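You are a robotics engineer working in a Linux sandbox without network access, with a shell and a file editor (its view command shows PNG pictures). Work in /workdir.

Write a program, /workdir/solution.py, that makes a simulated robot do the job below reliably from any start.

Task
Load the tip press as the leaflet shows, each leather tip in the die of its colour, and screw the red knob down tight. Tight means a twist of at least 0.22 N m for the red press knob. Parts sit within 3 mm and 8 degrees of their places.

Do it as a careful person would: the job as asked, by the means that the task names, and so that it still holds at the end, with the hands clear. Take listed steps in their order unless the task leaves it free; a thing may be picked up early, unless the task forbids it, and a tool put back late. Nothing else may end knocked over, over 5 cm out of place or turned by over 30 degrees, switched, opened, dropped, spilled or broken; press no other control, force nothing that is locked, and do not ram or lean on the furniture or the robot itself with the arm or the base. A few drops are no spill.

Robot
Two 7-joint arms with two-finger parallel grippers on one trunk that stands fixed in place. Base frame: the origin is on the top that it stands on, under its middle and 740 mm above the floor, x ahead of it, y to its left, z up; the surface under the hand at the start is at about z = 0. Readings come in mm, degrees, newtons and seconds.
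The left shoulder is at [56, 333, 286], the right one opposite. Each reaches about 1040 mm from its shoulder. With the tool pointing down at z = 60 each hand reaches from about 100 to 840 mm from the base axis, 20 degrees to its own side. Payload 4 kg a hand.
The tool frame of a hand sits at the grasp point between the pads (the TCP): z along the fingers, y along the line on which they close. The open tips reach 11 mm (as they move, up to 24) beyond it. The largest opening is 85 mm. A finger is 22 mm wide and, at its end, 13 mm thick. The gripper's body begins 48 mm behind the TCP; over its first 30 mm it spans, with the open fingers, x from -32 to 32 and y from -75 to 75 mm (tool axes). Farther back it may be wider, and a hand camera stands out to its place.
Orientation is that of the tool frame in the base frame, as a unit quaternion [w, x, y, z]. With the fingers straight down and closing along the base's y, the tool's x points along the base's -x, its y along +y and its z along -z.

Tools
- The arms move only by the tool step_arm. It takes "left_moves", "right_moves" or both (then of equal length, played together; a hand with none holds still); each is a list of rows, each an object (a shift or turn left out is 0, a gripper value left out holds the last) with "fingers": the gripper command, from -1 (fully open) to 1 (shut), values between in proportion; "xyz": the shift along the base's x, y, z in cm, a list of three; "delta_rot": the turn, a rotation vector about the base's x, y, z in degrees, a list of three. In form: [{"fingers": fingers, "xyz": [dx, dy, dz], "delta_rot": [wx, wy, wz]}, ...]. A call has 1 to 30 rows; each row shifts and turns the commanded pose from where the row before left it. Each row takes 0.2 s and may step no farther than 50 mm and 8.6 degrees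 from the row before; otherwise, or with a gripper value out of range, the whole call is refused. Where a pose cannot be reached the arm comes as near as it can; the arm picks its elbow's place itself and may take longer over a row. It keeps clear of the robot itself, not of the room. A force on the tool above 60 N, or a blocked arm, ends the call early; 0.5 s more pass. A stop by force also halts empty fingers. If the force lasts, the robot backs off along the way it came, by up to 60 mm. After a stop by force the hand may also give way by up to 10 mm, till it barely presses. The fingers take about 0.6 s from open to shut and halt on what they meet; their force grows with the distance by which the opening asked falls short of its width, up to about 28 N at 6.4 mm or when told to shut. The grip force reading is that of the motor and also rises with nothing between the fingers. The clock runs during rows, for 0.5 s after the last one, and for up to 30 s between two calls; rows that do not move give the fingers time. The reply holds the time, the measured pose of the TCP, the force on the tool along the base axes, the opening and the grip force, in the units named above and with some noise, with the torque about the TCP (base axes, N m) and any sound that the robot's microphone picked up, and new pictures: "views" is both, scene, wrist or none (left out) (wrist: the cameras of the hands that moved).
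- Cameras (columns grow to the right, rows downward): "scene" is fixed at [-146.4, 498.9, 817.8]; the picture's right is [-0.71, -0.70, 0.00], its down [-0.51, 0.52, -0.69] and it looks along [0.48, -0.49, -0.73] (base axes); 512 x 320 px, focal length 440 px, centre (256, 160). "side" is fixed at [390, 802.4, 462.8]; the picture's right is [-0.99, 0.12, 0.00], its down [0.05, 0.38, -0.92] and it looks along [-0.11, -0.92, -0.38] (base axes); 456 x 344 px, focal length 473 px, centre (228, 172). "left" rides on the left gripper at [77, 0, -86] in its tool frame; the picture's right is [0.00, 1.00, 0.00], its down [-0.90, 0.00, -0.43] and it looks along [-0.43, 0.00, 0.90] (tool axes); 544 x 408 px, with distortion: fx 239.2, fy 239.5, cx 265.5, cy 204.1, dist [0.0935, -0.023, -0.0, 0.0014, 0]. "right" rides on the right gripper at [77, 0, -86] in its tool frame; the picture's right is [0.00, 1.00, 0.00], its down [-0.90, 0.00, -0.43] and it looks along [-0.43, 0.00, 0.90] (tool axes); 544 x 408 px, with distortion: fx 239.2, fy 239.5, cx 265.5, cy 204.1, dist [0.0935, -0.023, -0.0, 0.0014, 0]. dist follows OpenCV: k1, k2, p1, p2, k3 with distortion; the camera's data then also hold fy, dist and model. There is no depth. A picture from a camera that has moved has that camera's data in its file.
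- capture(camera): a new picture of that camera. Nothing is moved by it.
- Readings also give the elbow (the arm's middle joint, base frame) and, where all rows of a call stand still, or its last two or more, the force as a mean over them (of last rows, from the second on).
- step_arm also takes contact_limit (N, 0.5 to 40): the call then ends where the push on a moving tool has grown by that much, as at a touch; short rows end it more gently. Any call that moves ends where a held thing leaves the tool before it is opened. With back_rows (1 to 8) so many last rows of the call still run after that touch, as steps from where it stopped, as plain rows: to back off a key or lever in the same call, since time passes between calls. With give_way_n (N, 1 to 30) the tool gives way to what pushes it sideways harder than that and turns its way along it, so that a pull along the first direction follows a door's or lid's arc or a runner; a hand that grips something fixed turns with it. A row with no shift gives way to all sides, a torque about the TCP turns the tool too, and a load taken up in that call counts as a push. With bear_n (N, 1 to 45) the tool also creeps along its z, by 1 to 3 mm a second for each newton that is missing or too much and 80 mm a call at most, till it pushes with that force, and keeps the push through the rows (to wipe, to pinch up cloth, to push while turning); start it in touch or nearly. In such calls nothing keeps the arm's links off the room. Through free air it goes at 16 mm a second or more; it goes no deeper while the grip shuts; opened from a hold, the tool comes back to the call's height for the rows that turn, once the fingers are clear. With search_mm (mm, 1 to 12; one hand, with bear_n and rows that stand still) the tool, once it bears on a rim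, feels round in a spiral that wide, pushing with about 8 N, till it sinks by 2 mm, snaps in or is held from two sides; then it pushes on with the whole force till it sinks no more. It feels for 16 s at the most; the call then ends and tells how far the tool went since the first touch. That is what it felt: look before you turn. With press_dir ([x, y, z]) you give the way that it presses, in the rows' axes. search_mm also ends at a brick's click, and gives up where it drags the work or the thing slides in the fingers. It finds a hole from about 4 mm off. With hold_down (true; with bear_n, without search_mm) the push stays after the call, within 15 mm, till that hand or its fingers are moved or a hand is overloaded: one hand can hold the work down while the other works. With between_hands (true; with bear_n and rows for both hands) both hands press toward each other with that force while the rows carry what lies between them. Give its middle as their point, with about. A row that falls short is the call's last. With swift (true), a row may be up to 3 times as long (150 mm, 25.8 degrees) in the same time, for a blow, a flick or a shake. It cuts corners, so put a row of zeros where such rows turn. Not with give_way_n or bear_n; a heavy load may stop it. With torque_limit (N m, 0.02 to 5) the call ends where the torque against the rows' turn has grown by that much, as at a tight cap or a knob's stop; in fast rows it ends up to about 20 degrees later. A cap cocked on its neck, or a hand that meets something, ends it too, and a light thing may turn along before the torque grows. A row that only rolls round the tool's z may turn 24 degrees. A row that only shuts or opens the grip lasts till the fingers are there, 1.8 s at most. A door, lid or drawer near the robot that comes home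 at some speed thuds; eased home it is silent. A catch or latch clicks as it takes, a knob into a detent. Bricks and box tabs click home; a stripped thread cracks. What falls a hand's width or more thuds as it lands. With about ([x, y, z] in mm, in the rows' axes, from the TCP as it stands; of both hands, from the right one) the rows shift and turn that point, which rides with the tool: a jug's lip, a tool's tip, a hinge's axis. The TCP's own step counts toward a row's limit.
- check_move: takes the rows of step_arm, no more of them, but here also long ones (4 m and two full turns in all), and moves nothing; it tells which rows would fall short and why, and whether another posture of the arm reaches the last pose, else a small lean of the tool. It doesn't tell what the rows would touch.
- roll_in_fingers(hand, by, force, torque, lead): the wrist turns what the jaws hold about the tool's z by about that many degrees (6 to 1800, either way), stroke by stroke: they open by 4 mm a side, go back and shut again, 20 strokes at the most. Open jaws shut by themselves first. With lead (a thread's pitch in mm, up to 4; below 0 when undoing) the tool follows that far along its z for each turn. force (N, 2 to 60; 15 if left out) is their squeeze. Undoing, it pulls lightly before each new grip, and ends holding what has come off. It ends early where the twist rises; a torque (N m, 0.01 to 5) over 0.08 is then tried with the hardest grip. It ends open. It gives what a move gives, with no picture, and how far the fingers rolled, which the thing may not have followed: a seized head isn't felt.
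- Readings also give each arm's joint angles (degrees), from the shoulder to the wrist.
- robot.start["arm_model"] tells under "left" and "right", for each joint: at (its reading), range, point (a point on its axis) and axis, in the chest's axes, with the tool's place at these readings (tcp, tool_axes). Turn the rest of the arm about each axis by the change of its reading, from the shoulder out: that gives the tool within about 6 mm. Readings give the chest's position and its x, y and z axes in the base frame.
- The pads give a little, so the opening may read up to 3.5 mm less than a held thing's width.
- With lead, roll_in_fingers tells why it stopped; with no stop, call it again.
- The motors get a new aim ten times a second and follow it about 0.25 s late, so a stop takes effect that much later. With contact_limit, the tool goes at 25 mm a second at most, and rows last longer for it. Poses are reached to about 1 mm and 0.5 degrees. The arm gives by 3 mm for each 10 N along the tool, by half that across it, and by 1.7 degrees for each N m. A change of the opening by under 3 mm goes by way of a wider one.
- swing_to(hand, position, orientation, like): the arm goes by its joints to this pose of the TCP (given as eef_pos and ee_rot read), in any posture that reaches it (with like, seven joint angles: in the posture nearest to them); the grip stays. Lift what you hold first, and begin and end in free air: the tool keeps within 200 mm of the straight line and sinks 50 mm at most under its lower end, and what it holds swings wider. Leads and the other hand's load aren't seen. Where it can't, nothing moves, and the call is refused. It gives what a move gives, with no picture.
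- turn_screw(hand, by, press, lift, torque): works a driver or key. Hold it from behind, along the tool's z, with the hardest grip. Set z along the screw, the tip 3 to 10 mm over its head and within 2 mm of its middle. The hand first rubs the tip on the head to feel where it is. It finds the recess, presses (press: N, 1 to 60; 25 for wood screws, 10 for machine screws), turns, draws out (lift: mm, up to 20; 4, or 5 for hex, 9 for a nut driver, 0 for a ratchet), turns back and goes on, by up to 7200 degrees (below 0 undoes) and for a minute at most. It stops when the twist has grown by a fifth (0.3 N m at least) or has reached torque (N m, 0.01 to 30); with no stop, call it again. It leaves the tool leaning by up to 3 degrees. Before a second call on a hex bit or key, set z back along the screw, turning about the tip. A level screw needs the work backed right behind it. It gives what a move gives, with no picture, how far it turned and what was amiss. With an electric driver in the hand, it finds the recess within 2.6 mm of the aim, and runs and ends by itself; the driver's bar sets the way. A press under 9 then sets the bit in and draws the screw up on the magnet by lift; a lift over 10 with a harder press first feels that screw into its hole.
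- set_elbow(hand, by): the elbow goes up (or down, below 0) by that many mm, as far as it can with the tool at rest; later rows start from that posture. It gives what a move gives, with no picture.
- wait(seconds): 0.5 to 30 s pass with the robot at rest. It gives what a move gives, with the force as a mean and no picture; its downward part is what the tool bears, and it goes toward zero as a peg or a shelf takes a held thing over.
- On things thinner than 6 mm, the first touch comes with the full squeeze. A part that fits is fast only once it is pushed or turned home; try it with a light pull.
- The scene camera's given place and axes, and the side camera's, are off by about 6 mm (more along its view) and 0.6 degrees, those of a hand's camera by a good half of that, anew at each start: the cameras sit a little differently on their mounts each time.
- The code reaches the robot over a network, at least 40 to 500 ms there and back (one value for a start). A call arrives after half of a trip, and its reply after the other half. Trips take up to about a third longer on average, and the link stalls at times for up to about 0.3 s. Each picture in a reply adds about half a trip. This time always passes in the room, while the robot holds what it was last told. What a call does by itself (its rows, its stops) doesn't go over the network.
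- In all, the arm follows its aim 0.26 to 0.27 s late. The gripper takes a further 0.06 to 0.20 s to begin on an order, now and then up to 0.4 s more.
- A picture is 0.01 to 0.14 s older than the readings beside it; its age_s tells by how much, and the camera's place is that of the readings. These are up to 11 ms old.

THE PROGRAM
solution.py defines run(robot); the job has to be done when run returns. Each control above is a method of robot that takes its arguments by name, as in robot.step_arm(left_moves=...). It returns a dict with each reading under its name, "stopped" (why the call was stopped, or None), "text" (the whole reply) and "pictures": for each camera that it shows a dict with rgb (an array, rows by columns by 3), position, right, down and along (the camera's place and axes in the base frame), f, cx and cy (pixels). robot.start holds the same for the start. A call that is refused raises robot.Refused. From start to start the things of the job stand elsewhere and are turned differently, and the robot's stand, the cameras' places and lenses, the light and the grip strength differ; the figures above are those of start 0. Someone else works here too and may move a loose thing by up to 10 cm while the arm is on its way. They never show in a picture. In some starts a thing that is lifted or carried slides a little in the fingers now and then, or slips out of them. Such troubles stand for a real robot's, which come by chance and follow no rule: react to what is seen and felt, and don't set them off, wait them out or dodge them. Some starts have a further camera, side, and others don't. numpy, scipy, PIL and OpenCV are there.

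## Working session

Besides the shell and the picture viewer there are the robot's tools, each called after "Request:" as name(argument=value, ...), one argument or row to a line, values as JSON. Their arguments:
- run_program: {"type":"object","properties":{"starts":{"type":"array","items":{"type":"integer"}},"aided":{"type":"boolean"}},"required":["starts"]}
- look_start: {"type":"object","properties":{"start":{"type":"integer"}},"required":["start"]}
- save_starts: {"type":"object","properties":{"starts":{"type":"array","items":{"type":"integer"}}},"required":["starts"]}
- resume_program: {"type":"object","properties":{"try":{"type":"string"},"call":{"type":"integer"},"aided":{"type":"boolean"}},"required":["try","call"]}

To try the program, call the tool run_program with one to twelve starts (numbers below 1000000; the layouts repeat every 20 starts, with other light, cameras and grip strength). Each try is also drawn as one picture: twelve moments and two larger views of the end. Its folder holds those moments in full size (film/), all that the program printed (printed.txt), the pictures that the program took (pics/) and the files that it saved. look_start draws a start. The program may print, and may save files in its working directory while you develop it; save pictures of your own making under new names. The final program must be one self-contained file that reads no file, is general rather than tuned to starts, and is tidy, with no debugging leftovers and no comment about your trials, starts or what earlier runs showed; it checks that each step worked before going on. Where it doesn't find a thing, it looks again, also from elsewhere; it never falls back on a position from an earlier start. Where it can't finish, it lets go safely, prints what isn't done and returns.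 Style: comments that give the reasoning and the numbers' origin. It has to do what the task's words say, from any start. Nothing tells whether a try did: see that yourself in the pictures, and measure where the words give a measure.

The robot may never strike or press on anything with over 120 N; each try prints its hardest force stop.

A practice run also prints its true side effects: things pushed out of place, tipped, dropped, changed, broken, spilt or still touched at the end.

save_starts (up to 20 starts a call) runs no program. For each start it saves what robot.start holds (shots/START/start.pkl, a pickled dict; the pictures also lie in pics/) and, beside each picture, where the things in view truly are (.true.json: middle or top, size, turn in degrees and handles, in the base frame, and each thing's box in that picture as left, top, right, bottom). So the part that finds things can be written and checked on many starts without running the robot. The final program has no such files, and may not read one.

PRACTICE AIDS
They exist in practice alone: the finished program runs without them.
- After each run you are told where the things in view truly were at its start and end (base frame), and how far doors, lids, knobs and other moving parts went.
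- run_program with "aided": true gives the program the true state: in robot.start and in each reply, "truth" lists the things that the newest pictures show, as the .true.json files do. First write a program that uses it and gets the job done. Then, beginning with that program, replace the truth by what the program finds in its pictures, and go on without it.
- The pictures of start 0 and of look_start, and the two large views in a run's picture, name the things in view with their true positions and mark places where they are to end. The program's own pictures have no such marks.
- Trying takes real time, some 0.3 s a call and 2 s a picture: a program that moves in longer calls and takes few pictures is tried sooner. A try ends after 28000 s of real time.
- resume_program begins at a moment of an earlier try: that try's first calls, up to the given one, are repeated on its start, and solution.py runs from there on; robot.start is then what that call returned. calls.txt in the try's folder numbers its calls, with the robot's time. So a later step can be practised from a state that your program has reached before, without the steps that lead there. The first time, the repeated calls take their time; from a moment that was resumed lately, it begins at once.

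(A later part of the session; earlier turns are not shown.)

```bash
cd /workdir && cat src/60_job.py
```

```text
# ---------------------------------------------------------------------------------------------
# The job
# ---------------------------------------------------------------------------------------------

# Tool places (for the left hand; mirrored for the right) and leans that overlook the table from
# above the stud's height and short of the leaflet.
SURVEY = [((357, 250, 230), 0), ((357, 50, 230), 0), ((263, 60, 210), 25), ((263, 230, 210), 25)]


ATTEMPTS = 8  # for each step; setting a part aside to grip it anew counts as one
TOUCH = 3.0  # N: well over the force reading's noise, and under the 7 N that slide the base
# Where to try next, along the tool's x and y, if a part lands on the rim. One camera tells x least well.
NUDGES = [(0, 0), (1, 0), (-1, 0), (0, 1), (0, -1), (2, 0), (-2, 0), (3.2, 0), (-3.2, 0)]
TORQUE = 0.3  # N m: the 0.22 asked for, with a margin for the reading's noise
PITCH = 1.25  # of an M8 thread


class Job:
    def __init__(self, robot):
        readings = dict(robot.start)
        self.arms = [Arm(robot, side, readings) for side in ("left", "right")]
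        self.scene = Scene()
        self.planner = GraspPlanner(self.scene)
        self.seats = []
        self.base_known = self.tight = False

    # ---- getting about

    def unfold(self):
        """Bring both hands to rest, the outer one first, and their elbows up."""
        arms = sorted(self.arms, key=lambda arm: -arm.sign * arm.place[1])
        for arm in arms:
            arm.line(arm.place + [-40, 0, max(0, 340 - arm.place[2])], arm.axes, 30)
        for arm in arms:
            arm.line(*arm.rest_pose, 40)
            arm.swing(*arm.rest_pose)

    def rest(self, arm):
        place, axes = arm.rest_pose
        if length(arm.place - place) > 20:
            self.planner.travel(arm, place, axes)
        if abs(arm.read("joint angles")[2]) > 15:
            arm.swing(place, axes)

    def travel(self, arm, place, axes):
        """Move one hand, with the other out of the way."""
        for other in self.arms:
            if other is not arm:
                self.rest(other)
        self.planner.travel(arm, place, axes)

    # ---- looking

    def look_at(self, target, distance, arms=None, **options):
        arm, place, axes = self.planner.viewpoint(arms or self.arms, target, distance, **options)
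        self.travel(arm, place, axes)
        return arm, self.look_round(arm)

    @staticmethod
    def look_round(arm):
        """A picture of the room, with as little of the hand in the way as can be."""
        if arm.opening < 80 and not arm.held:
            arm.grip(85)
        view = arm.look()
        if arm.held:
            view.blank(arm.holding().world(1.2 * arm.held.shape.bounds))
        return view

    def look_twice(self, target, but=None):
        """Two views from different sides; the first is from high enough to allow for surprises."""
        arm, first = self.look_at(target, 220, but=but)
        return [first, self.look_at(target, 175, [arm], leans=(-15, 0, 15), earlier=[first], but=but)[1]]

    def overview(self):
        views = []
        for arm, (place, lean) in itertools.product(self.arms, SURVEY):
            self.travel(arm, np.multiply(place, [1.0, arm.sign, 1.0]), tool_axes(arm.sign * 5.0, lean))
            views.append(self.look_round(arm))
        for arm in self.arms:
            arm.mount.balance([view for view in views if view.mount is arm.mount])
        return views

    def circle_base(self, arm):
        """Views of the base from all round; turning about two axes shows how the camera is mounted."""
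        views = []
        for lean, distance in ((0, 250), (-20, 230), (20, 250), (-20, 260), (0, 210)):
            target = self.scene.base.world(DIE_TOP * UP)
            views.append(self.look_at(target, distance, [arm], leans=(lean, lean / 2), earlier=views, but=self.scene.base)[1])
        return views

    def survey(self):
        """Find everything, and measure the base and the cameras' mounts together."""
        scene = self.scene
        views = self.overview()
        scene.base = None
        scene.find_fixtures(views)
        if not (scene.base and scene.leaflet):
            raise Setback("the base and the leaflet were not both seen")
        close = [view for arm in self.arms[::-1] for view in self.circle_base(arm)]
        things = [thing for thing in (scene.base, scene.board) if thing]
        fit(things, views + close, [LOOSE, FLAT][:len(things)], (10, 8, 6, 4, 3, 2, 1.5, 1.5),
            [scene.stand, scene.leaflet, *scene.fitted()], calibrate=True)
        if scene.base.support < SUPPORTED:
            raise Setback("the base could not be measured")
        fit([scene.leaflet], views + close, [FLAT], others=things)
        self.seats = self.seats or scene.seats(close)
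        scene.find_parts(views + close)
        self.base_known = True

    def follow_base(self, views, others=()):
        """Take up how far the base has slid, if it is still about where it was."""
        base = self.scene.base.copy()
        fit([base], views, [FLAT], (5, 3, 2, 1.5), [*self.scene.things(self.scene.base), *others])
        if base.support < 0.35:
            self.base_known = False
            raise Setback("the base is not where it was")
        self.scene.base.place, self.scene.base.axes = base.place, base.axes

    def examine(self, place, name):
        """Look closely at a place; gives the part of that name that lies there, if one does."""
        views = self.look_twice(place)
        # Wide enough to show where a part went that was moved by 100 mm.
        self.scene.find_parts(views, (place[:2], (135, 135)))
        there = [part for part in self.scene.loose if length((part.middle - place)[:2]) < 30]
        self.scene.loose = [part for part in self.scene.loose if part not in there or part.support > SUPPORTED or part.name != name]
        return next((part for part in there if part.name == name and part.support > SUPPORTED), None)

    def searches(self):
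        """Ever wider searches for a part that is not where it was thought to be; yields after each."""
        yield
        self.scene.find_parts(self.overview())
        yield
        places = table_grid(150.0, (340, 75), (300, 525)).reshape(-1, 3)
        for place in sorted(places, key=lambda place: length(place - self.scene.base.place)):
            if min(self.scene.leaflet.distance(place), self.scene.stand.distance(place)) > 10:
                self.examine(place, None)
                yield

    def locate(self, name):
        """A loose part of this name, seen from close by just now."""
        for _ in self.searches():
            for _ in range(5):
                named = [part for part in self.scene.loose if part.name == name]
                if not named:
                    break
                # What lies on the press goes first, since it is in the way; then the surest.
                likeliest = max(named, key=lambda part: part.support + (self.scene.base.distance(part.middle) < 25))
                part = self.examine(likeliest.middle, name)
                if part:
                    return part
        raise Setback(f"no {name} can be seen")

    def measure_held(self, arm, view):
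        """Fit the held part to the picture: first as it was gripped, then as if it had slid."""
        if not arm.has_part():
            raise Setback(f"the {arm.held.name} has left the fingers")
        spin = 10 if arm.held.shape is KNOB else 0.3
        firm, slid = (arm.holding(view.tool_place, view.tool_axes) for _ in range(2))
        fit([firm], [view], [[3, 2, 0.1, 0.3, 0.5, spin]], (4, 3, 2, 1.5), frame=view.tool_axes)
        fit([slid], [view], [[6, 1, 0.1, 0.3, 0.5, spin]], (12, 9, 6, 4, 3, 2, 1.5), frame=view.tool_axes)
        part = slid if slid.support > firm.support + 0.15 else firm
        if part.support > 0.3:
            arm.held.place, arm.held.axes = (part.place - view.tool_place) @ view.tool_axes, view.tool_axes.T @ part.axes
        return part

    # ---- handling

    @staticmethod
    def move(arm, place, axes, step=15.0, **options):
        stopped = arm.line(place, axes, step, **options)
        if stopped:
            raise Setback(f"the {arm.side} hand was stopped: {stopped}")

    def reach_round(self, arm, place, axes, way_in):
        """Bring the open fingers round a part; the last 30 mm, the parts' height, by feel."""
        self.move(arm, place + 30 * way_in, axes)
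        self.move(arm, place + 6 * way_in, axes, 4, contact_limit=TOUCH + 1)
        arm.settle(place + 3 * way_in, axes, contact_limit=TOUCH + 1)
        self.move(arm, place, axes, 1.5, contact_limit=TOUCH + 1)

    def pick(self, part, grasp):
        arm = grasp.arm
        place, axes = grasp.pose(part)
        arm.grip(grasp.width + SPARE)
        self.travel(arm, place + APPROACH * UP, axes)
        fit([part], [arm.look()], [FLAT], (5, 3, 2, 1.5), self.scene.things(part))
        if part.seen > 30 and part.support < 0.35:
            raise Setback(f"the {part.name} is no longer where it was")
        place, axes = grasp.pose(part)
        self.planner.failed.append((arm, place, axes))  # unless it turns out well
        self.reach_round(arm, place, axes, UP)
        arm.grip(0)
        arm.held_width = grasp.width
        if not arm.has_part():
            width = arm.opening
            arm.grip(grasp.width + SPARE)
            raise Setback(f"the fingers shut to {width:.1f} mm, not on a {part.name}")
        self.planner.failed.pop()
        self.scene.loose.remove(part)
        # Shutting centres the part along y; along x and z it stays where it lay.
        arm.held = grasp.held
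        arm.held.place += (place - arm.place) @ axes * [1, 0, 1]
        self.move(arm, place + APPROACH * UP, axes, 10)

    def let_go(self, arm, way_out):
        part = arm.holding()
        arm.grip(arm.opening + SPARE / 2 + 1)
        arm.held = None
        self.scene.loose.insert(0, part)
        self.move(arm, arm.place + way_out, arm.axes, 10)
        return part

    def set_aside(self, arm, lean):
        """Put the held part down on free ground."""
        self.measure_held(arm, arm.look())
        place, axes = self.planner.free_pose(arm, lean)
        self.travel(arm, place + APPROACH * UP, axes)
        arm.line(place + 8 * UP, axes, 4, contact_limit=TOUCH)
        arm.line(place - 1.5 * UP, axes, 1, contact_limit=TOUCH)
        if not arm.has_part():
            raise Setback(f"the {arm.held.name} has left the fingers")
        self.let_go(arm, APPROACH * UP)

    def insert(self, arm, seat):
        """Take the held part into its seat's mouth, and let it go there."""
        base = self.scene.base
        costs = self.planner.seat_costs(arm, seat, arm.held, arm.held_width)
        if not np.isfinite(costs.min()):
            raise Setback(f"the {seat.name} cannot be seated as it is held")

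        def pose(height, nudge=(0, 0)):
            place, axes = seat_pose(base, seat, arm.held, YAWS[np.argmin(costs)], height)
            return place + nudge[0] * np.cross(axes[:, 1], -base.axis) + nudge[1] * axes[:, 1], axes

        # Part and mouth are measured in the same picture, so the camera's errors cancel.
        self.travel(arm, *pose(APPROACH))
        for height in (12, 3):
            view = arm.look()
            self.follow_base([view], [self.measure_held(arm, view)])
            self.move(arm, *pose(height), 4, contact_limit=TOUCH + 1)
        for nudge in NUDGES:
            arm.settle(*pose(2.5, nudge), within=0.35, contact_limit=TOUCH)
            arm.line(*pose(-seat.depth - 3, nudge), 1, contact_limit=TOUCH)
            if not arm.has_part():
                raise Setback(f"the {seat.name} has left the fingers")
            depth = seat.mouth[2] - base.local(arm.holding().place)[2]
            if depth > min(seat.depth / 2, 4):
                return self.let_go(arm, (depth + APPROACH) * base.axis)
            self.move(arm, arm.place + 3 * base.axis, arm.axes)
        raise Setback(f"the {seat.name} does not go in")

    def seated(self, seat):
        """Look whether the seat has its part."""
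        scene = self.scene
        meant = seat.part(scene.base)
        scene.loose = [part for part in scene.loose if length((part.middle - meant.middle)[:2]) > 8]
        views = self.look_twice(meant.middle + meant.shape.height / 2 * UP, but=scene.base)
        self.follow_base(views, [meant])
        meant = seat.part(scene.base)
        if seat.shape is TIP:
            return True
        # The part may have stuck anywhere between the mouth and the seat.
        rises = np.arange(0, seat.mouth[2] - seat.place[2] + 1, 4)
        guesses = [Thing(seat.shape, meant.place + rise * meant.axis, meant.axes @ turn(spin * UP), seat.name)
                   for rise in rises for spin in ((0, 15, 30) if seat.shape is KNOB else (0,))]
        part = best_fit(guesses, views, LOOSE, scene.things())
        off = meant.local(part.place)
        highest = seat.mouth[2] - seat.place[2] - seat.depth + 2.5
        if part.support < SUPPORTED:
            return False
        if length(off[:2]) < 3 and -2.5 < off[2] < highest and angle_between(part.axis, meant.axis) < 8:
            return True
        scene.loose.insert(0, part)
        return False

    def fill(self, seat, again):
        """One attempt at a seat; gives whether it has its part now."""
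        if not (again and self.seated(seat)):
            part = self.locate(seat.name)
            grasp = tilt_cost(part.shape, angle_between(part.axis, UP)) < 3.5 and self.planner.grasp(self.arms, part, seat)
            if not grasp:
                grasp = self.planner.grasp(self.arms, part)
                if not grasp:
                    raise Setback(f"no hand can grip the {part.name} at {np.round(part.middle)}")
                self.pick(part, grasp)
                self.set_aside(grasp.arm, grasp.lean)
                return False
            self.pick(part, grasp)
            self.insert(grasp.arm, seat)
            if not self.seated(seat):
                raise Setback(f"the {seat.name} is not in its seat")
        self.scene.filled.append(seat)
        return True

    def measure_knob(self, views):
        """The knob on the stud, and how far it is above its seat."""
        seat, base = self.seats[-1], self.scene.base
        meant = seat.part(base)
        guesses = [Thing(KNOB, meant.place + rise * meant.axis, meant.axes @ turn(spin * UP), "knob")
                   for rise in (0, 4, 8) for spin in (0, 15, 30)]
        knob = best_fit(guesses, views, LOOSE, [thing for thing in self.scene.things() if thing.shape is not KNOB])
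        if knob.support < SUPPORTED:
            self.scene.filled.remove(seat)
            raise Setback("the knob is not on the stud")
        return knob, meant.local(knob.place)[2]

    def tighten(self):
        """One attempt at screwing the knob down; gives whether it is tight."""
        base, seat = self.scene.base, self.seats[-1]
        views = self.look_twice(base.world(seat.place + KNOB.height * UP), but=base)
        self.follow_base(views)
        rise = self.measure_knob(views)[1]
        pinch = PINCHES[KNOB][0]
        held = Thing(KNOB, (finger_reach(pinch.width) + 8) * UP, tool_axes(0.0))
        height = seat.place[2] + rise - seat.mouth[2]
        # A stroke turns the hand by up to 150 degrees, so it needs room all round.
        options = []
        for arm in self.arms:
            places, axes = seat_pose(base, seat, held, YAWS, height)
            costs = np.minimum(self.planner.costs(arm, places, axes, 60, 2.0, APPROACH * base.axis), 99)
            middling = np.abs(arm.kinematics.solve(places, axes)[0][:, 6]) / 60
            options += [(cost, arm, yaw) for cost, yaw in zip(costs + middling + np.percentile(costs, 75), YAWS)]
        cost, arm, yaw = min(options, key=lambda option: option[0])
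        if cost > 99:
            raise Setback("no hand has room to turn the knob")
        arm.grip(pinch.width + 20)
        self.travel(arm, *seat_pose(base, seat, held, yaw, height + APPROACH))
        self.follow_base([arm.look()])
        self.reach_round(arm, *seat_pose(base, seat, held, yaw, height), base.axis)
        # 8 mm of thread take six turns; twelve allow for slip.
        for _ in range(6):
            stopped = arm.call("roll_in_fingers", hand=arm.side, by=720, force=15, torque=TORQUE, lead=PITCH)
            if stopped:
                break
        self.move(arm, arm.place + APPROACH * base.axis, arm.axes, 10)
        views = self.look_twice(base.world(seat.place + KNOB.height * UP), but=base)
        self.follow_base(views)
        rise = self.measure_knob(views)[1]
        if "torque asked for" not in (stopped or "") or rise > 2:
            raise Setback(f"the knob stands {rise:.1f} mm above the plate; turning ended with: {stopped}")
        return True

    # ---- the whole job

    def recover(self):
        """After a setback: back off, find the base if it is lost, and empty the hands."""
        for arm in self.arms:
            if arm.place[2] < 170:
                arm.line(arm.place + 30 * UP, arm.axes, 10, contact_limit=15)
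            if arm.held:
                arm.grip(0)
            if arm.held and not arm.has_part():
                # The search for it begins under the hand.
                fallen = self.scene.resting(arm.held.shape, arm.holding().middle, 0, 0)
                fallen.name, fallen.support, arm.held = arm.held.name, 2.0, None
                self.scene.loose.insert(0, fallen)
        if not self.base_known:
            self.survey()
        for arm in self.arms:
            if arm.held:
                self.set_aside(arm, min(range(-45, 46, 15), key=lambda lean: -(tool_axes(0.0, lean) @ arm.held.axis)[2]))

    def work(self):
        """Do the next open step till all are done, or till one has used up its attempts."""
        self.unfold()
        attempts, upset = {}, False
        while not self.tight:
            seat = next((seat for seat in self.seats if seat not in self.scene.filled), None)
            attempts[seat] = attempts.get(seat, 0) + 1
            if attempts[seat] > ATTEMPTS:
                return
            again, upset = upset, False
            try:
                if again:
                    self.recover()
                if not self.base_known:
                    self.survey()
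                elif seat:
                    self.fill(seat, again)
                elif self.seats and len(self.scene.filled) == len(self.seats):
                    self.tight = self.tighten()
            except Setback as setback:
                print(f"Setback: {setback}.")
                upset = True

    def finish(self):
        """Put down what is held, take the hands clear and say how things stand."""
        try:
            if not self.tight and self.seats:
                self.base_known = True
                self.recover()
            for arm in self.arms:
                self.rest(arm)
        except Setback as setback:
            print(f"The hands could not be cleared: {setback}.")
        missing = [seat.name for seat in self.seats if seat not in self.scene.filled] if self.seats else ["all parts"]
        print("Done: the press is loaded and its knob is tight." if self.tight else
              f"Not done: {', '.join(missing) or 'nothing'} still to be put in, and the knob is not tight.")
```

```bash
cd /workdir && cat src/00_head.py src/10_shapes.py src/20_view.py
```

```text
"""Load the tip press and screw its knob down.

The leaflet's order is: each tip into the die of its colour, a plunger shank down on each tip, the
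plate hub up over the stud, the knob on top. Everything is found with the two hand cameras, by
fitting the edges of known shapes to their pictures. Each part is looked at closely before it is
taken, measured again in the fingers, and looked at once more where it was put.

Lengths are in mm, angles in degrees, in the robot's base frame unless said otherwise.
"""
import itertools

import cv2
import numpy as np
from scipy.spatial.transform import Rotation

X, Y, UP = np.eye(3)


class Setback(Exception):
    """A step did not go as planned; it may work after a fresh look."""


def turn(vector):
    """The rotation matrix of a rotation vector (or of many) in degrees."""
    return Rotation.from_rotvec(np.radians(vector)).as_matrix()


def turn_vector(matrix):
    return np.degrees(Rotation.from_matrix(matrix).as_rotvec())


def length(vectors):
    return np.linalg.norm(vectors, axis=-1)


def unit(vectors):
    return vectors / (length(vectors)[..., None] + 1e-12)


def angle_between(a, b):
    return np.degrees(np.arctan2(length(np.cross(a, b)), np.sum(a * b, axis=-1)))


def align(a, b):
    """The smallest rotation that takes direction a to direction b."""
    return turn(unit(np.cross(a, b)) * angle_between(a, b))


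def heading(degrees):
    a = np.radians(degrees)
    return np.stack([np.cos(a), np.sin(a), np.zeros_like(a)], axis=-1)


# ---------------------------------------------------------------------------------------------
# Shapes. The sizes were measured from close pictures; z is up from a thing's underside.
# ---------------------------------------------------------------------------------------------

class Tube:
    """A piece along z: round, or else with so many flat sides, and with a bore if inner > 0."""

    def __init__(self, outer, low, high, inner=0.0, at=(0.0, 0.0), sides=0):
        self.outer, self.inner, self.low, self.high, self.sides = outer, inner, low, high, sides
        self.at = np.array([at[0], at[1], 0.0])
        self.core = outer * np.cos(np.pi / sides) if sides else outer

    def ring(self, radius, spacing):
        return self.at + radius * heading(np.linspace(0, 360, max(12, int(2 * np.pi * radius / spacing)), endpoint=False))

    def edges(self, spacing):
        """Points on the rims and the steps from each point to the next."""
        rims = []
        for radius in [self.outer] * (not self.sides) + [self.inner] * (self.inner > 0):
            ring = self.ring(radius, spacing)
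            rims.append((ring, (np.roll(ring, -1, 0) - np.roll(ring, 1, 0)) / 2))
        corners = self.at + self.outer * heading((np.arange(self.sides + 1) + 0.5) * 360 / max(self.sides, 1))
        rims += [line(a, b, spacing) for a, b in zip(corners, corners[1:])]
        return [(points + z * UP, steps) for points, steps in rims for z in (self.low, self.high)]

    def outline(self, eye, spacing):
        """The two straight lines along which a round wall turns out of sight."""
        if self.sides:
            return []
        to = (eye - self.at)[:2]
        facing = np.degrees(np.arctan2(to[1], to[0]))
        half = np.degrees(np.arccos(min(1.0, self.outer / (length(to) + 1e-9))))
        feet = self.at + self.outer * heading(np.array([facing - half, facing + half]))
        return [line(foot + self.low * UP, foot + self.high * UP, spacing) for foot in feet]

    def hides(self, points, rays, margin):
        rise = np.where(np.abs(rays[:, 2]) < 1e-9, 1e-9, rays[:, 2])
        a, b = (self.low - margin - points[:, 2]) / rise, (self.high + margin - points[:, 2]) / rise
        enter, leave = np.maximum(np.minimum(a, b), 0), np.minimum(np.maximum(a, b), 1)
        start, way = (points - self.at)[:, :2], rays[:, :2]
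        nearest = np.clip(-np.sum(start * way, 1) / (np.sum(way * way, 1) + 1e-9), enter, leave)
        closest, first, last = (length(start + way * t[:, None]) for t in (nearest, enter, leave))
        return ((leave > enter) & (closest < self.core + margin)
                & (np.maximum(first, last) > self.inner - margin - 9 * (self.inner == 0)))

    def distance(self, points):
        out = np.hypot(points[..., 0] - self.at[0], points[..., 1] - self.at[1]) - self.outer
        over = np.maximum(self.low - points[..., 2], points[..., 2] - self.high)
        return np.hypot(np.maximum(out, 0), np.maximum(over, 0)) + np.minimum(np.maximum(out, over), 0)


class Block:
    """A box between two corners."""

    def __init__(self, low, high):
        self.low, self.high = np.array(low, float), np.array(high, float)
        self.corners = np.array(list(itertools.product(*zip(self.low, self.high))))

    def edges(self, spacing):
        return [line(a, b, spacing) for a, b in itertools.combinations(self.corners, 2)
                if np.count_nonzero(a != b) == 1]

    def outline(self, eye, spacing):
        return []

    def hides(self, points, rays, margin):
        rays = np.where(np.abs(rays) < 1e-9, 1e-9, rays)
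        a, b = (self.low - margin - points) / rays, (self.high + margin - points) / rays
        return np.maximum(np.minimum(a, b).max(1), 0) < np.minimum(np.maximum(a, b).min(1), 1)

    def distance(self, points):
        out = np.maximum(self.low - points, points - self.high)
        return length(np.maximum(out, 0)) + np.minimum(out.max(-1), 0)


def line(a, b, spacing):
    n = max(2, int(length(b - a) / spacing))
    return a + np.outer((np.arange(n) + 0.5) / n, b - a), np.tile((b - a) / n, (n, 1))


class Shape:
    """Pieces that move as one, with their edges sampled about every `spacing` mm.

    The bulk takes up room as well, but its edges are not looked for."""

    def __init__(self, spacing, *pieces, bulk=()):
        self.spacing, self.pieces, self.solids = spacing, pieces, (*pieces, *bulk)
        self.edges = [edge for piece in pieces for edge in piece.edges(spacing)]
        self.points = np.vstack([points for points, _ in self.edges])
        self.middle = (self.points.min(0) + self.points.max(0)) / 2
        self.height = self.points[:, 2].max()
        self.radius = length(self.points[:, :2]).max()
        self.size = length(self.points - self.middle).max()
        extent = np.vstack([self.points, *(block.corners for block in bulk)])
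        self.bounds = Block(extent.min(0), extent.max(0)).corners


BOARD_TOP = 9.0
BASE_TOP, DIE_TOP, STUD_TOP = 16.0, 29.0, 85.0
DIES = 28.5 * heading(np.array([90.0, 210.0, 330.0]))

TIP = Shape(1.2, Tube(7.0, 0, 8))
PLUNGER = Shape(1.5, Tube(7.0, 0, 17.5), Tube(9.5, 17.5, 28))
PLATE = Shape(2.5, Tube(39.0, 0, 6.7, inner=4.6), Tube(12.8, 6.7, 20, inner=4.6))
KNOB = Shape(1.5, Tube(12.5, 0, 9, inner=4.2), Tube(20.6, 9, 21, inner=4.2, sides=8))
BASE = Shape(2.5, Block((-70, -52, 0), (70, 52, BASE_TOP)), Tube(4.0, BASE_TOP, STUD_TOP),
             *(Tube(12.5, BASE_TOP, DIE_TOP, inner=7.5, at=die) for die in DIES))
BOARD = Shape(6.0, Block((-200, -95, 0), (200, 95, BOARD_TOP)))
# The leaflet is an A3 sheet that leans back on a prop; its lower edge is just off the table.
LEAFLET = Shape(6.0, Block((0, -210, 0), (0.5, 210, 297)), bulk=[Block((0, -210, -5), (170, 210, 297))])
LEAFLET_LEAN, LEAFLET_FOOT = 30.0, 4.0
# What the robot itself has standing on the table: the trunk's foot, bracket and pole, and the
# columns of the two arms.
STAND = Shape(20.0, Tube(51, 0, 52), Tube(44, 52, 84), Block((-118, -32, 84), (68, 32, 106)),
              Block((-130, -18, 106), (17, 18, 900)),
              Tube(50, 0, 340, at=(60, 330)), Tube(50, 0, 340, at=(60, -330)))


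class Thing:
    """A shape at a place (of its origin) with its axes as the columns of a matrix."""

    def __init__(self, shape, place, axes=np.eye(3), name=""):
        self.shape, self.name = shape, name
        self.place, self.axes = np.array(place, float), np.array(axes, float)
        self.support = self.evidence = self.seen = 0.0

    @classmethod
    def around(cls, shape, middle, axes, name=""):
        return cls(shape, middle - axes @ shape.middle, axes, name)

    def copy(self):
        return Thing(self.shape, self.place, self.axes, self.name)

    @property
    def axis(self):
        return self.axes[:, 2]

    @property
    def middle(self):
        return self.world(self.shape.middle)

    def world(self, points):
        return points @ self.axes.T + self.place

    def local(self, points):
        return (points - self.place) @ self.axes

    def edges(self, eye):
        """Edge points as seen from the eye, hidden ones too, and the steps along the edges."""
        shape = self.shape
        edges = shape.edges + [edge for piece in shape.pieces
                               for edge in piece.outline(self.local(eye), shape.spacing)]
        return self.world(np.vstack([e[0] for e in edges])), np.vstack([e[1] for e in edges]) @ self.axes.T

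    def hides(self, points, eye, margin=-0.25):
        """Which points it covers; the default margin lets its own surface show."""
        hidden = np.zeros(len(points), bool)
        rays = eye - points
        near = length(np.cross(unit(rays), self.middle - eye)) < self.shape.size + 2 * abs(margin)
        if near.any():
            points, rays = self.local(points[near]), rays[near] @ self.axes
            hidden[near] = np.any([piece.hides(points, rays, margin) for piece in self.shape.pieces], 0)
        return hidden

    def distance(self, points):
        points = self.local(points)
        return np.min([piece.distance(points) for piece in self.shape.solids], 0)


def finger_reach(opening):
    """How far the finger tips reach beyond the TCP: they swing on an arc, from 11 mm when open
    to 24.4 mm when nearly shut."""
    return np.interp(opening, [0, 14, 25, 40, 55, 70, 85], [24.4, 24.3, 23.8, 22.3, 19.8, 16.2, 11.0])


def loft(spacing, front, back):
    """Points on the skin between two rectangles, each given as (x0, x1, y0, y1, z)."""
    ends = [np.array([[x0, y0, z], [x1, y1, z]], float) for x0, x1, y0, y1, z in (front, back)]
    sizes = [max(abs(end[1, i] - end[0, i]) for end in ends) for i in (0, 1)] + [length(ends[0] - ends[1]).max()]
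    steps = [np.linspace(0, 1, int(size / spacing) + 2) for size in sizes]
    grid = np.stack(np.meshgrid(*steps), -1).reshape(-1, 3)
    grid = grid[np.any((grid == 0) | (grid == 1), 1)]
    a, b = (end[0] + grid * (end[1] - end[0]) for end in ends)
    return a + grid[:, 2:] * (b - a)


def gripper_pieces(opening):
    """Pads, inner links, outer links and palm as convex clouds of points in the tool frame."""
    reach, half = finger_reach(opening), opening / 2
    finger = [loft(4.5, (-11, 11, half, half + 13, reach), (-11, 11, half, half + 13, reach - 40)),
              loft(8, (-16, 16, half, half + 26, reach - 40), (-19.5, 19.5, 4, 45, -72)),
              loft(12, (-14, 14, 58, 75, -28), (-14, 14, 40, 75, -75))]
    return finger + [piece * [1, -1, 1] for piece in finger] + [loft(12, (-33, 33, -42, 42, -54), (-38, 38, -45, 45, -80))]


# The rest of the hand: its body, the camera on its stalk, a box opposite, the wrist and its sensor.
HAND_BACK = np.vstack([loft(18, (-40, 40, -42, 42, -80), (-44, 44, -44, 44, -300)),
                       loft(12, (68, 100, -15, 15, -80), (68, 100, -15, 15, -115)),
                       loft(15, (-58, -40, -25, 25, -66), (-58, -40, -25, 25, -108)),
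                       loft(18, (44, 92, -46, 46, -136), (44, 92, -46, 46, -168))])


# ---------------------------------------------------------------------------------------------
# Pictures, and fitting shapes to them
# ---------------------------------------------------------------------------------------------

CAMERA_PLACE = np.array([77.0, 0.0, -86.0])  # in the tool frame, as the robot's description gives it
CAMERA_AXES = turn([0, -25.38, 0]) @ turn([0, 0, 90])


class Mount:
    """What is learnt about one hand camera."""

    def __init__(self):
        self.error = np.zeros(6)  # how far it sits off its given place: shift and turn in its own axes
        self.grey = self.wood = np.zeros(3)  # how paper and the table look to it

    def balance(self, views):
        """In views of the whole table, the coolest twentieth is paper or steel, the warmest third wood."""
        colours = np.concatenate([view.colours[view.free > 0][::7] for view in views]) * [0, 1, 1]
        warmth = colours.sum(1)
        self.grey = np.median(colours[warmth <= np.percentile(warmth, 5)], 0)
        self.wood = np.median(colours[warmth >= np.percentile(warmth, 65)], 0) - self.grey


def sample(image, pixels):
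    """The image's values at pixel positions (an array of any shape, with u and v last)."""
    flat = pixels.reshape(-1, 2).astype(np.float32)
    padded = np.resize(flat, (len(flat) // 1024 + 1, 1024, 2))
    values = cv2.remap(image, padded, None, cv2.INTER_LINEAR, borderMode=cv2.BORDER_REPLICATE)
    return values.reshape((-1,) + image.shape[2:])[:len(flat)].reshape(pixels.shape[:-1] + image.shape[2:])


class View:
    """One picture of a hand camera."""

    def __init__(self, picture, mount, opening):
        self.picture, self.mount = picture, mount
        self.given_place = np.array(picture["position"], float)
        self.given_axes = Rotation.from_matrix(np.c_[picture["right"], picture["down"], picture["along"]]).as_matrix()
        self.tool_axes = self.given_axes @ CAMERA_AXES.T
        self.tool_place = self.given_place - self.tool_axes @ CAMERA_PLACE
        self.focal = np.array([picture["f"], picture.get("fy", picture["f"])])
        self.correct()
        rgb = picture["rgb"].astype(np.float32)
        # For edges: brightness and two colour differences, as shares of the typical brightness.
        # Colour counts more, because shadows and wood grain show mostly in brightness.
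        mix = np.float32([[1 / 3, 1 / 3, 1 / 3], [1.2, -1.2, 0], [0.5, 0.5, -1]])
        self.tones = rgb @ mix.T / max(40.0, float(np.median(rgb[:len(rgb) // 2])))
        # For colours: ln G, ln R/G and ln G/B; the last two hardly depend on the light's strength.
        self.colours = np.log(rgb + 8) @ np.float32([[0, 1, 0], [1, -1, 0], [0, 1, -1]]).T
        # 1 where the picture shows the room, 0 on its border and on the camera's own gripper.
        self.free = np.pad(np.ones(np.subtract(rgb.shape[:2], 6), np.float32), 3)
        for piece in gripper_pieces(opening):
            self.blank(piece @ self.tool_axes.T + self.tool_place)
        self.free = cv2.erode(self.free, np.ones((5, 5), np.uint8))

    def blank(self, points):
        """Leave out what lies behind a convex cloud of points."""
        cv2.fillConvexPoly(self.free, cv2.convexHull(np.round(self.project(points)).astype(np.int32)), 0)

    def correct(self):
        """Take up what is known by now about the camera's mount."""
        self.eye = self.given_place + self.given_axes @ self.mount.error[:3]
        self.axes = self.given_axes @ turn(self.mount.error[3:])

    def project(self, points):
        local = (points - self.eye) @ self.axes
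        depth = np.maximum(local[..., 2], 1.0)
        # The lens formula holds only a little beyond the picture's corners (radius 1.35).
        radius = np.hypot(local[..., 0], local[..., 1]) / depth
        x, y = (local[..., i] / depth / np.maximum(1, radius / 1.7) for i in (0, 1))
        k1, k2, p1, p2, k3 = self.picture.get("dist", np.zeros(5))
        r2 = x * x + y * y
        gain = 1 + r2 * (k1 + r2 * (k2 + r2 * k3))
        bent = np.stack([x * gain + 2 * p1 * x * y + p2 * (r2 + 2 * x * x),
                         y * gain + p1 * (r2 + 2 * y * y) + 2 * p2 * x * y], -1)
        return bent * self.focal + [self.picture["cx"], self.picture["cy"]]

    def shows(self, points, things=(), margin=-0.25):
        shown = sample(self.free, self.project(points)) > 0.99
        for thing in things:
            shown[shown] = ~thing.hides(points[shown], self.eye, margin)
        return shown

    def colours_at(self, points):
        return sample(self.colours, self.project(points)) - self.mount.grey


CLEAR_EDGE = 0.10  # a step in tone across 1.5 px; wood grain stays under about 0.04


def match_edges(thing, view, others, reach):
    """Look across each visible edge of the thing, `reach` pixels each way, for the picture's edge.

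    Gives the edge points, their normals in the picture, how far along these the picture's edge
    lies, how clear it is (0 to 1) and how many pixels of edge each point stands for."""
    points, steps = thing.edges(view.eye)
    shown = view.shows(points, [thing, *others])
    points, steps = points[shown], steps[shown]
    pixels = view.project(points)
    along = view.project(points + steps / 2) - view.project(points - steps / 2)
    tangents = unit(along)
    normals = tangents[:, ::-1] * [-1, 1]
    shifts = np.arange(-reach - 1.5, reach + 1.51, 0.25)
    across = pixels[:, None] + normals[:, None] * shifts[:, None]
    profile = sum(sample(view.tones, across + k * tangents[:, None]) for k in (-1, 0, 1)) / 3
    step, shifts = length(profile[:, 6:] - profile[:, :-6]), shifts[3:-3]
    # Beyond a clear step, more contrast counts little: a faint edge close by should win over a
    # strong one farther off.
    best = np.argmax(np.sqrt(step) * np.exp(-0.5 * (shifts / reach) ** 2), 1)
    nearby = np.abs(shifts - shifts[best][:, None]) <= 1.25
    peak = np.max(step * nearby, 1, initial=0)
    weights = np.maximum(step - 0.7 * peak[:, None], 0) * nearby + 1e-9
    offsets = weights @ shifts / weights.sum(1)
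    clear = np.clip((peak / CLEAR_EDGE - 0.3) / 0.7, 0, 1)
    return points, normals, offsets, clear, length(along)


def fit(things, views, slacks, reaches=(4, 3, 2, 1.5), others=(), frame=np.eye(3), calibrate=False):
    """Move the things till their edges lie on the pictures' edges (robust Gauss-Newton steps).

    A slack says how far a thing may plausibly shift and turn along the frame's axes. With
    calibrate, the cameras' mounts are fitted too. Each thing is then rated, see rate()."""
    mounts = list(dict.fromkeys(view.mount for view in views)) if calibrate else []
    # The mounts are said to be off by about 3 mm, more along their view, and 0.35 degrees.
    stiffness = 1 / np.concatenate([*slacks, *[[4, 4, 7, 0.5, 0.5, 0.5]] * len(mounts)]) ** 2
    moved = np.concatenate([np.zeros(6 * len(things)), *(mount.error for mount in mounts)])
    for reach in reaches:
        rows, offsets, weights = [], [], []
        for (i, thing), view in itertools.product(enumerate(things), views):
            rest = [other for other in (*things, *others) if other is not thing]
            points, normals, offset, clear, span = match_edges(thing, view, rest, reach)
            local = (points - view.eye) @ view.axes
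            # Pixels along the normal for each mm that a point moves, in the camera's axes.
            slope = np.c_[normals, -np.sum(normals * local[:, :2], 1) / local[:, 2]] * view.focal[0] / local[:, 2:]
            pull = slope @ view.axes.T
            row = np.zeros((len(points), len(moved)))
            row[:, 6 * i:6 * i + 6] = np.c_[pull @ frame, np.radians(np.cross(points - thing.middle, pull)) @ frame]
            if calibrate:
                j = 6 * (len(things) + mounts.index(view.mount))
                row[:, j:j + 6] = -np.c_[slope, np.radians(np.cross(local, slope))]
            rows.append(row)
            offsets.append(offset)
            weights.append(clear * np.minimum(span / 2, 1))
        rows, offsets, weights = np.vstack(rows), np.concatenate(offsets), np.concatenate(weights)
        step = np.zeros(len(moved))
        for _ in range(4):
            weighted = rows.T * weights / (1 + ((offsets - rows @ step) / (reach / 3)) ** 2)
            step = np.linalg.solve(weighted @ rows + np.diag(stiffness), weighted @ offsets - stiffness * moved)
        moved += step
        for thing, change in zip(things, step.reshape(-1, 6)):
            middle = thing.middle + frame @ change[:3]
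            thing.axes = turn(frame @ change[3:]) @ thing.axes
            thing.place = middle - thing.axes @ thing.shape.middle
        for mount, change in zip(mounts, step.reshape(-1, 6)[len(things):]):
            mount.error += change
        for view in views if calibrate else ():
            view.correct()
    for thing in things:
        rate(thing, views, [other for other in (*things, *others) if other is not thing], reaches[-1])


def rate(thing, views, others, reach=1.5):
    """Set seen (pixels of the thing's edges in view), support (the share of them that the pictures
    bear out) and evidence (pixels borne out, less the third that clutter would give as well)."""
    hits = seen = 0.0
    for view in views:
        _, _, offsets, clear, span = match_edges(thing, view, others, reach)
        hits += np.sum(span * clear * np.exp(-2 * (offsets / reach) ** 2))
        seen += np.sum(span)
    thing.seen, thing.support, thing.evidence = seen, hits / max(seen, 20), hits - seen / 3
```

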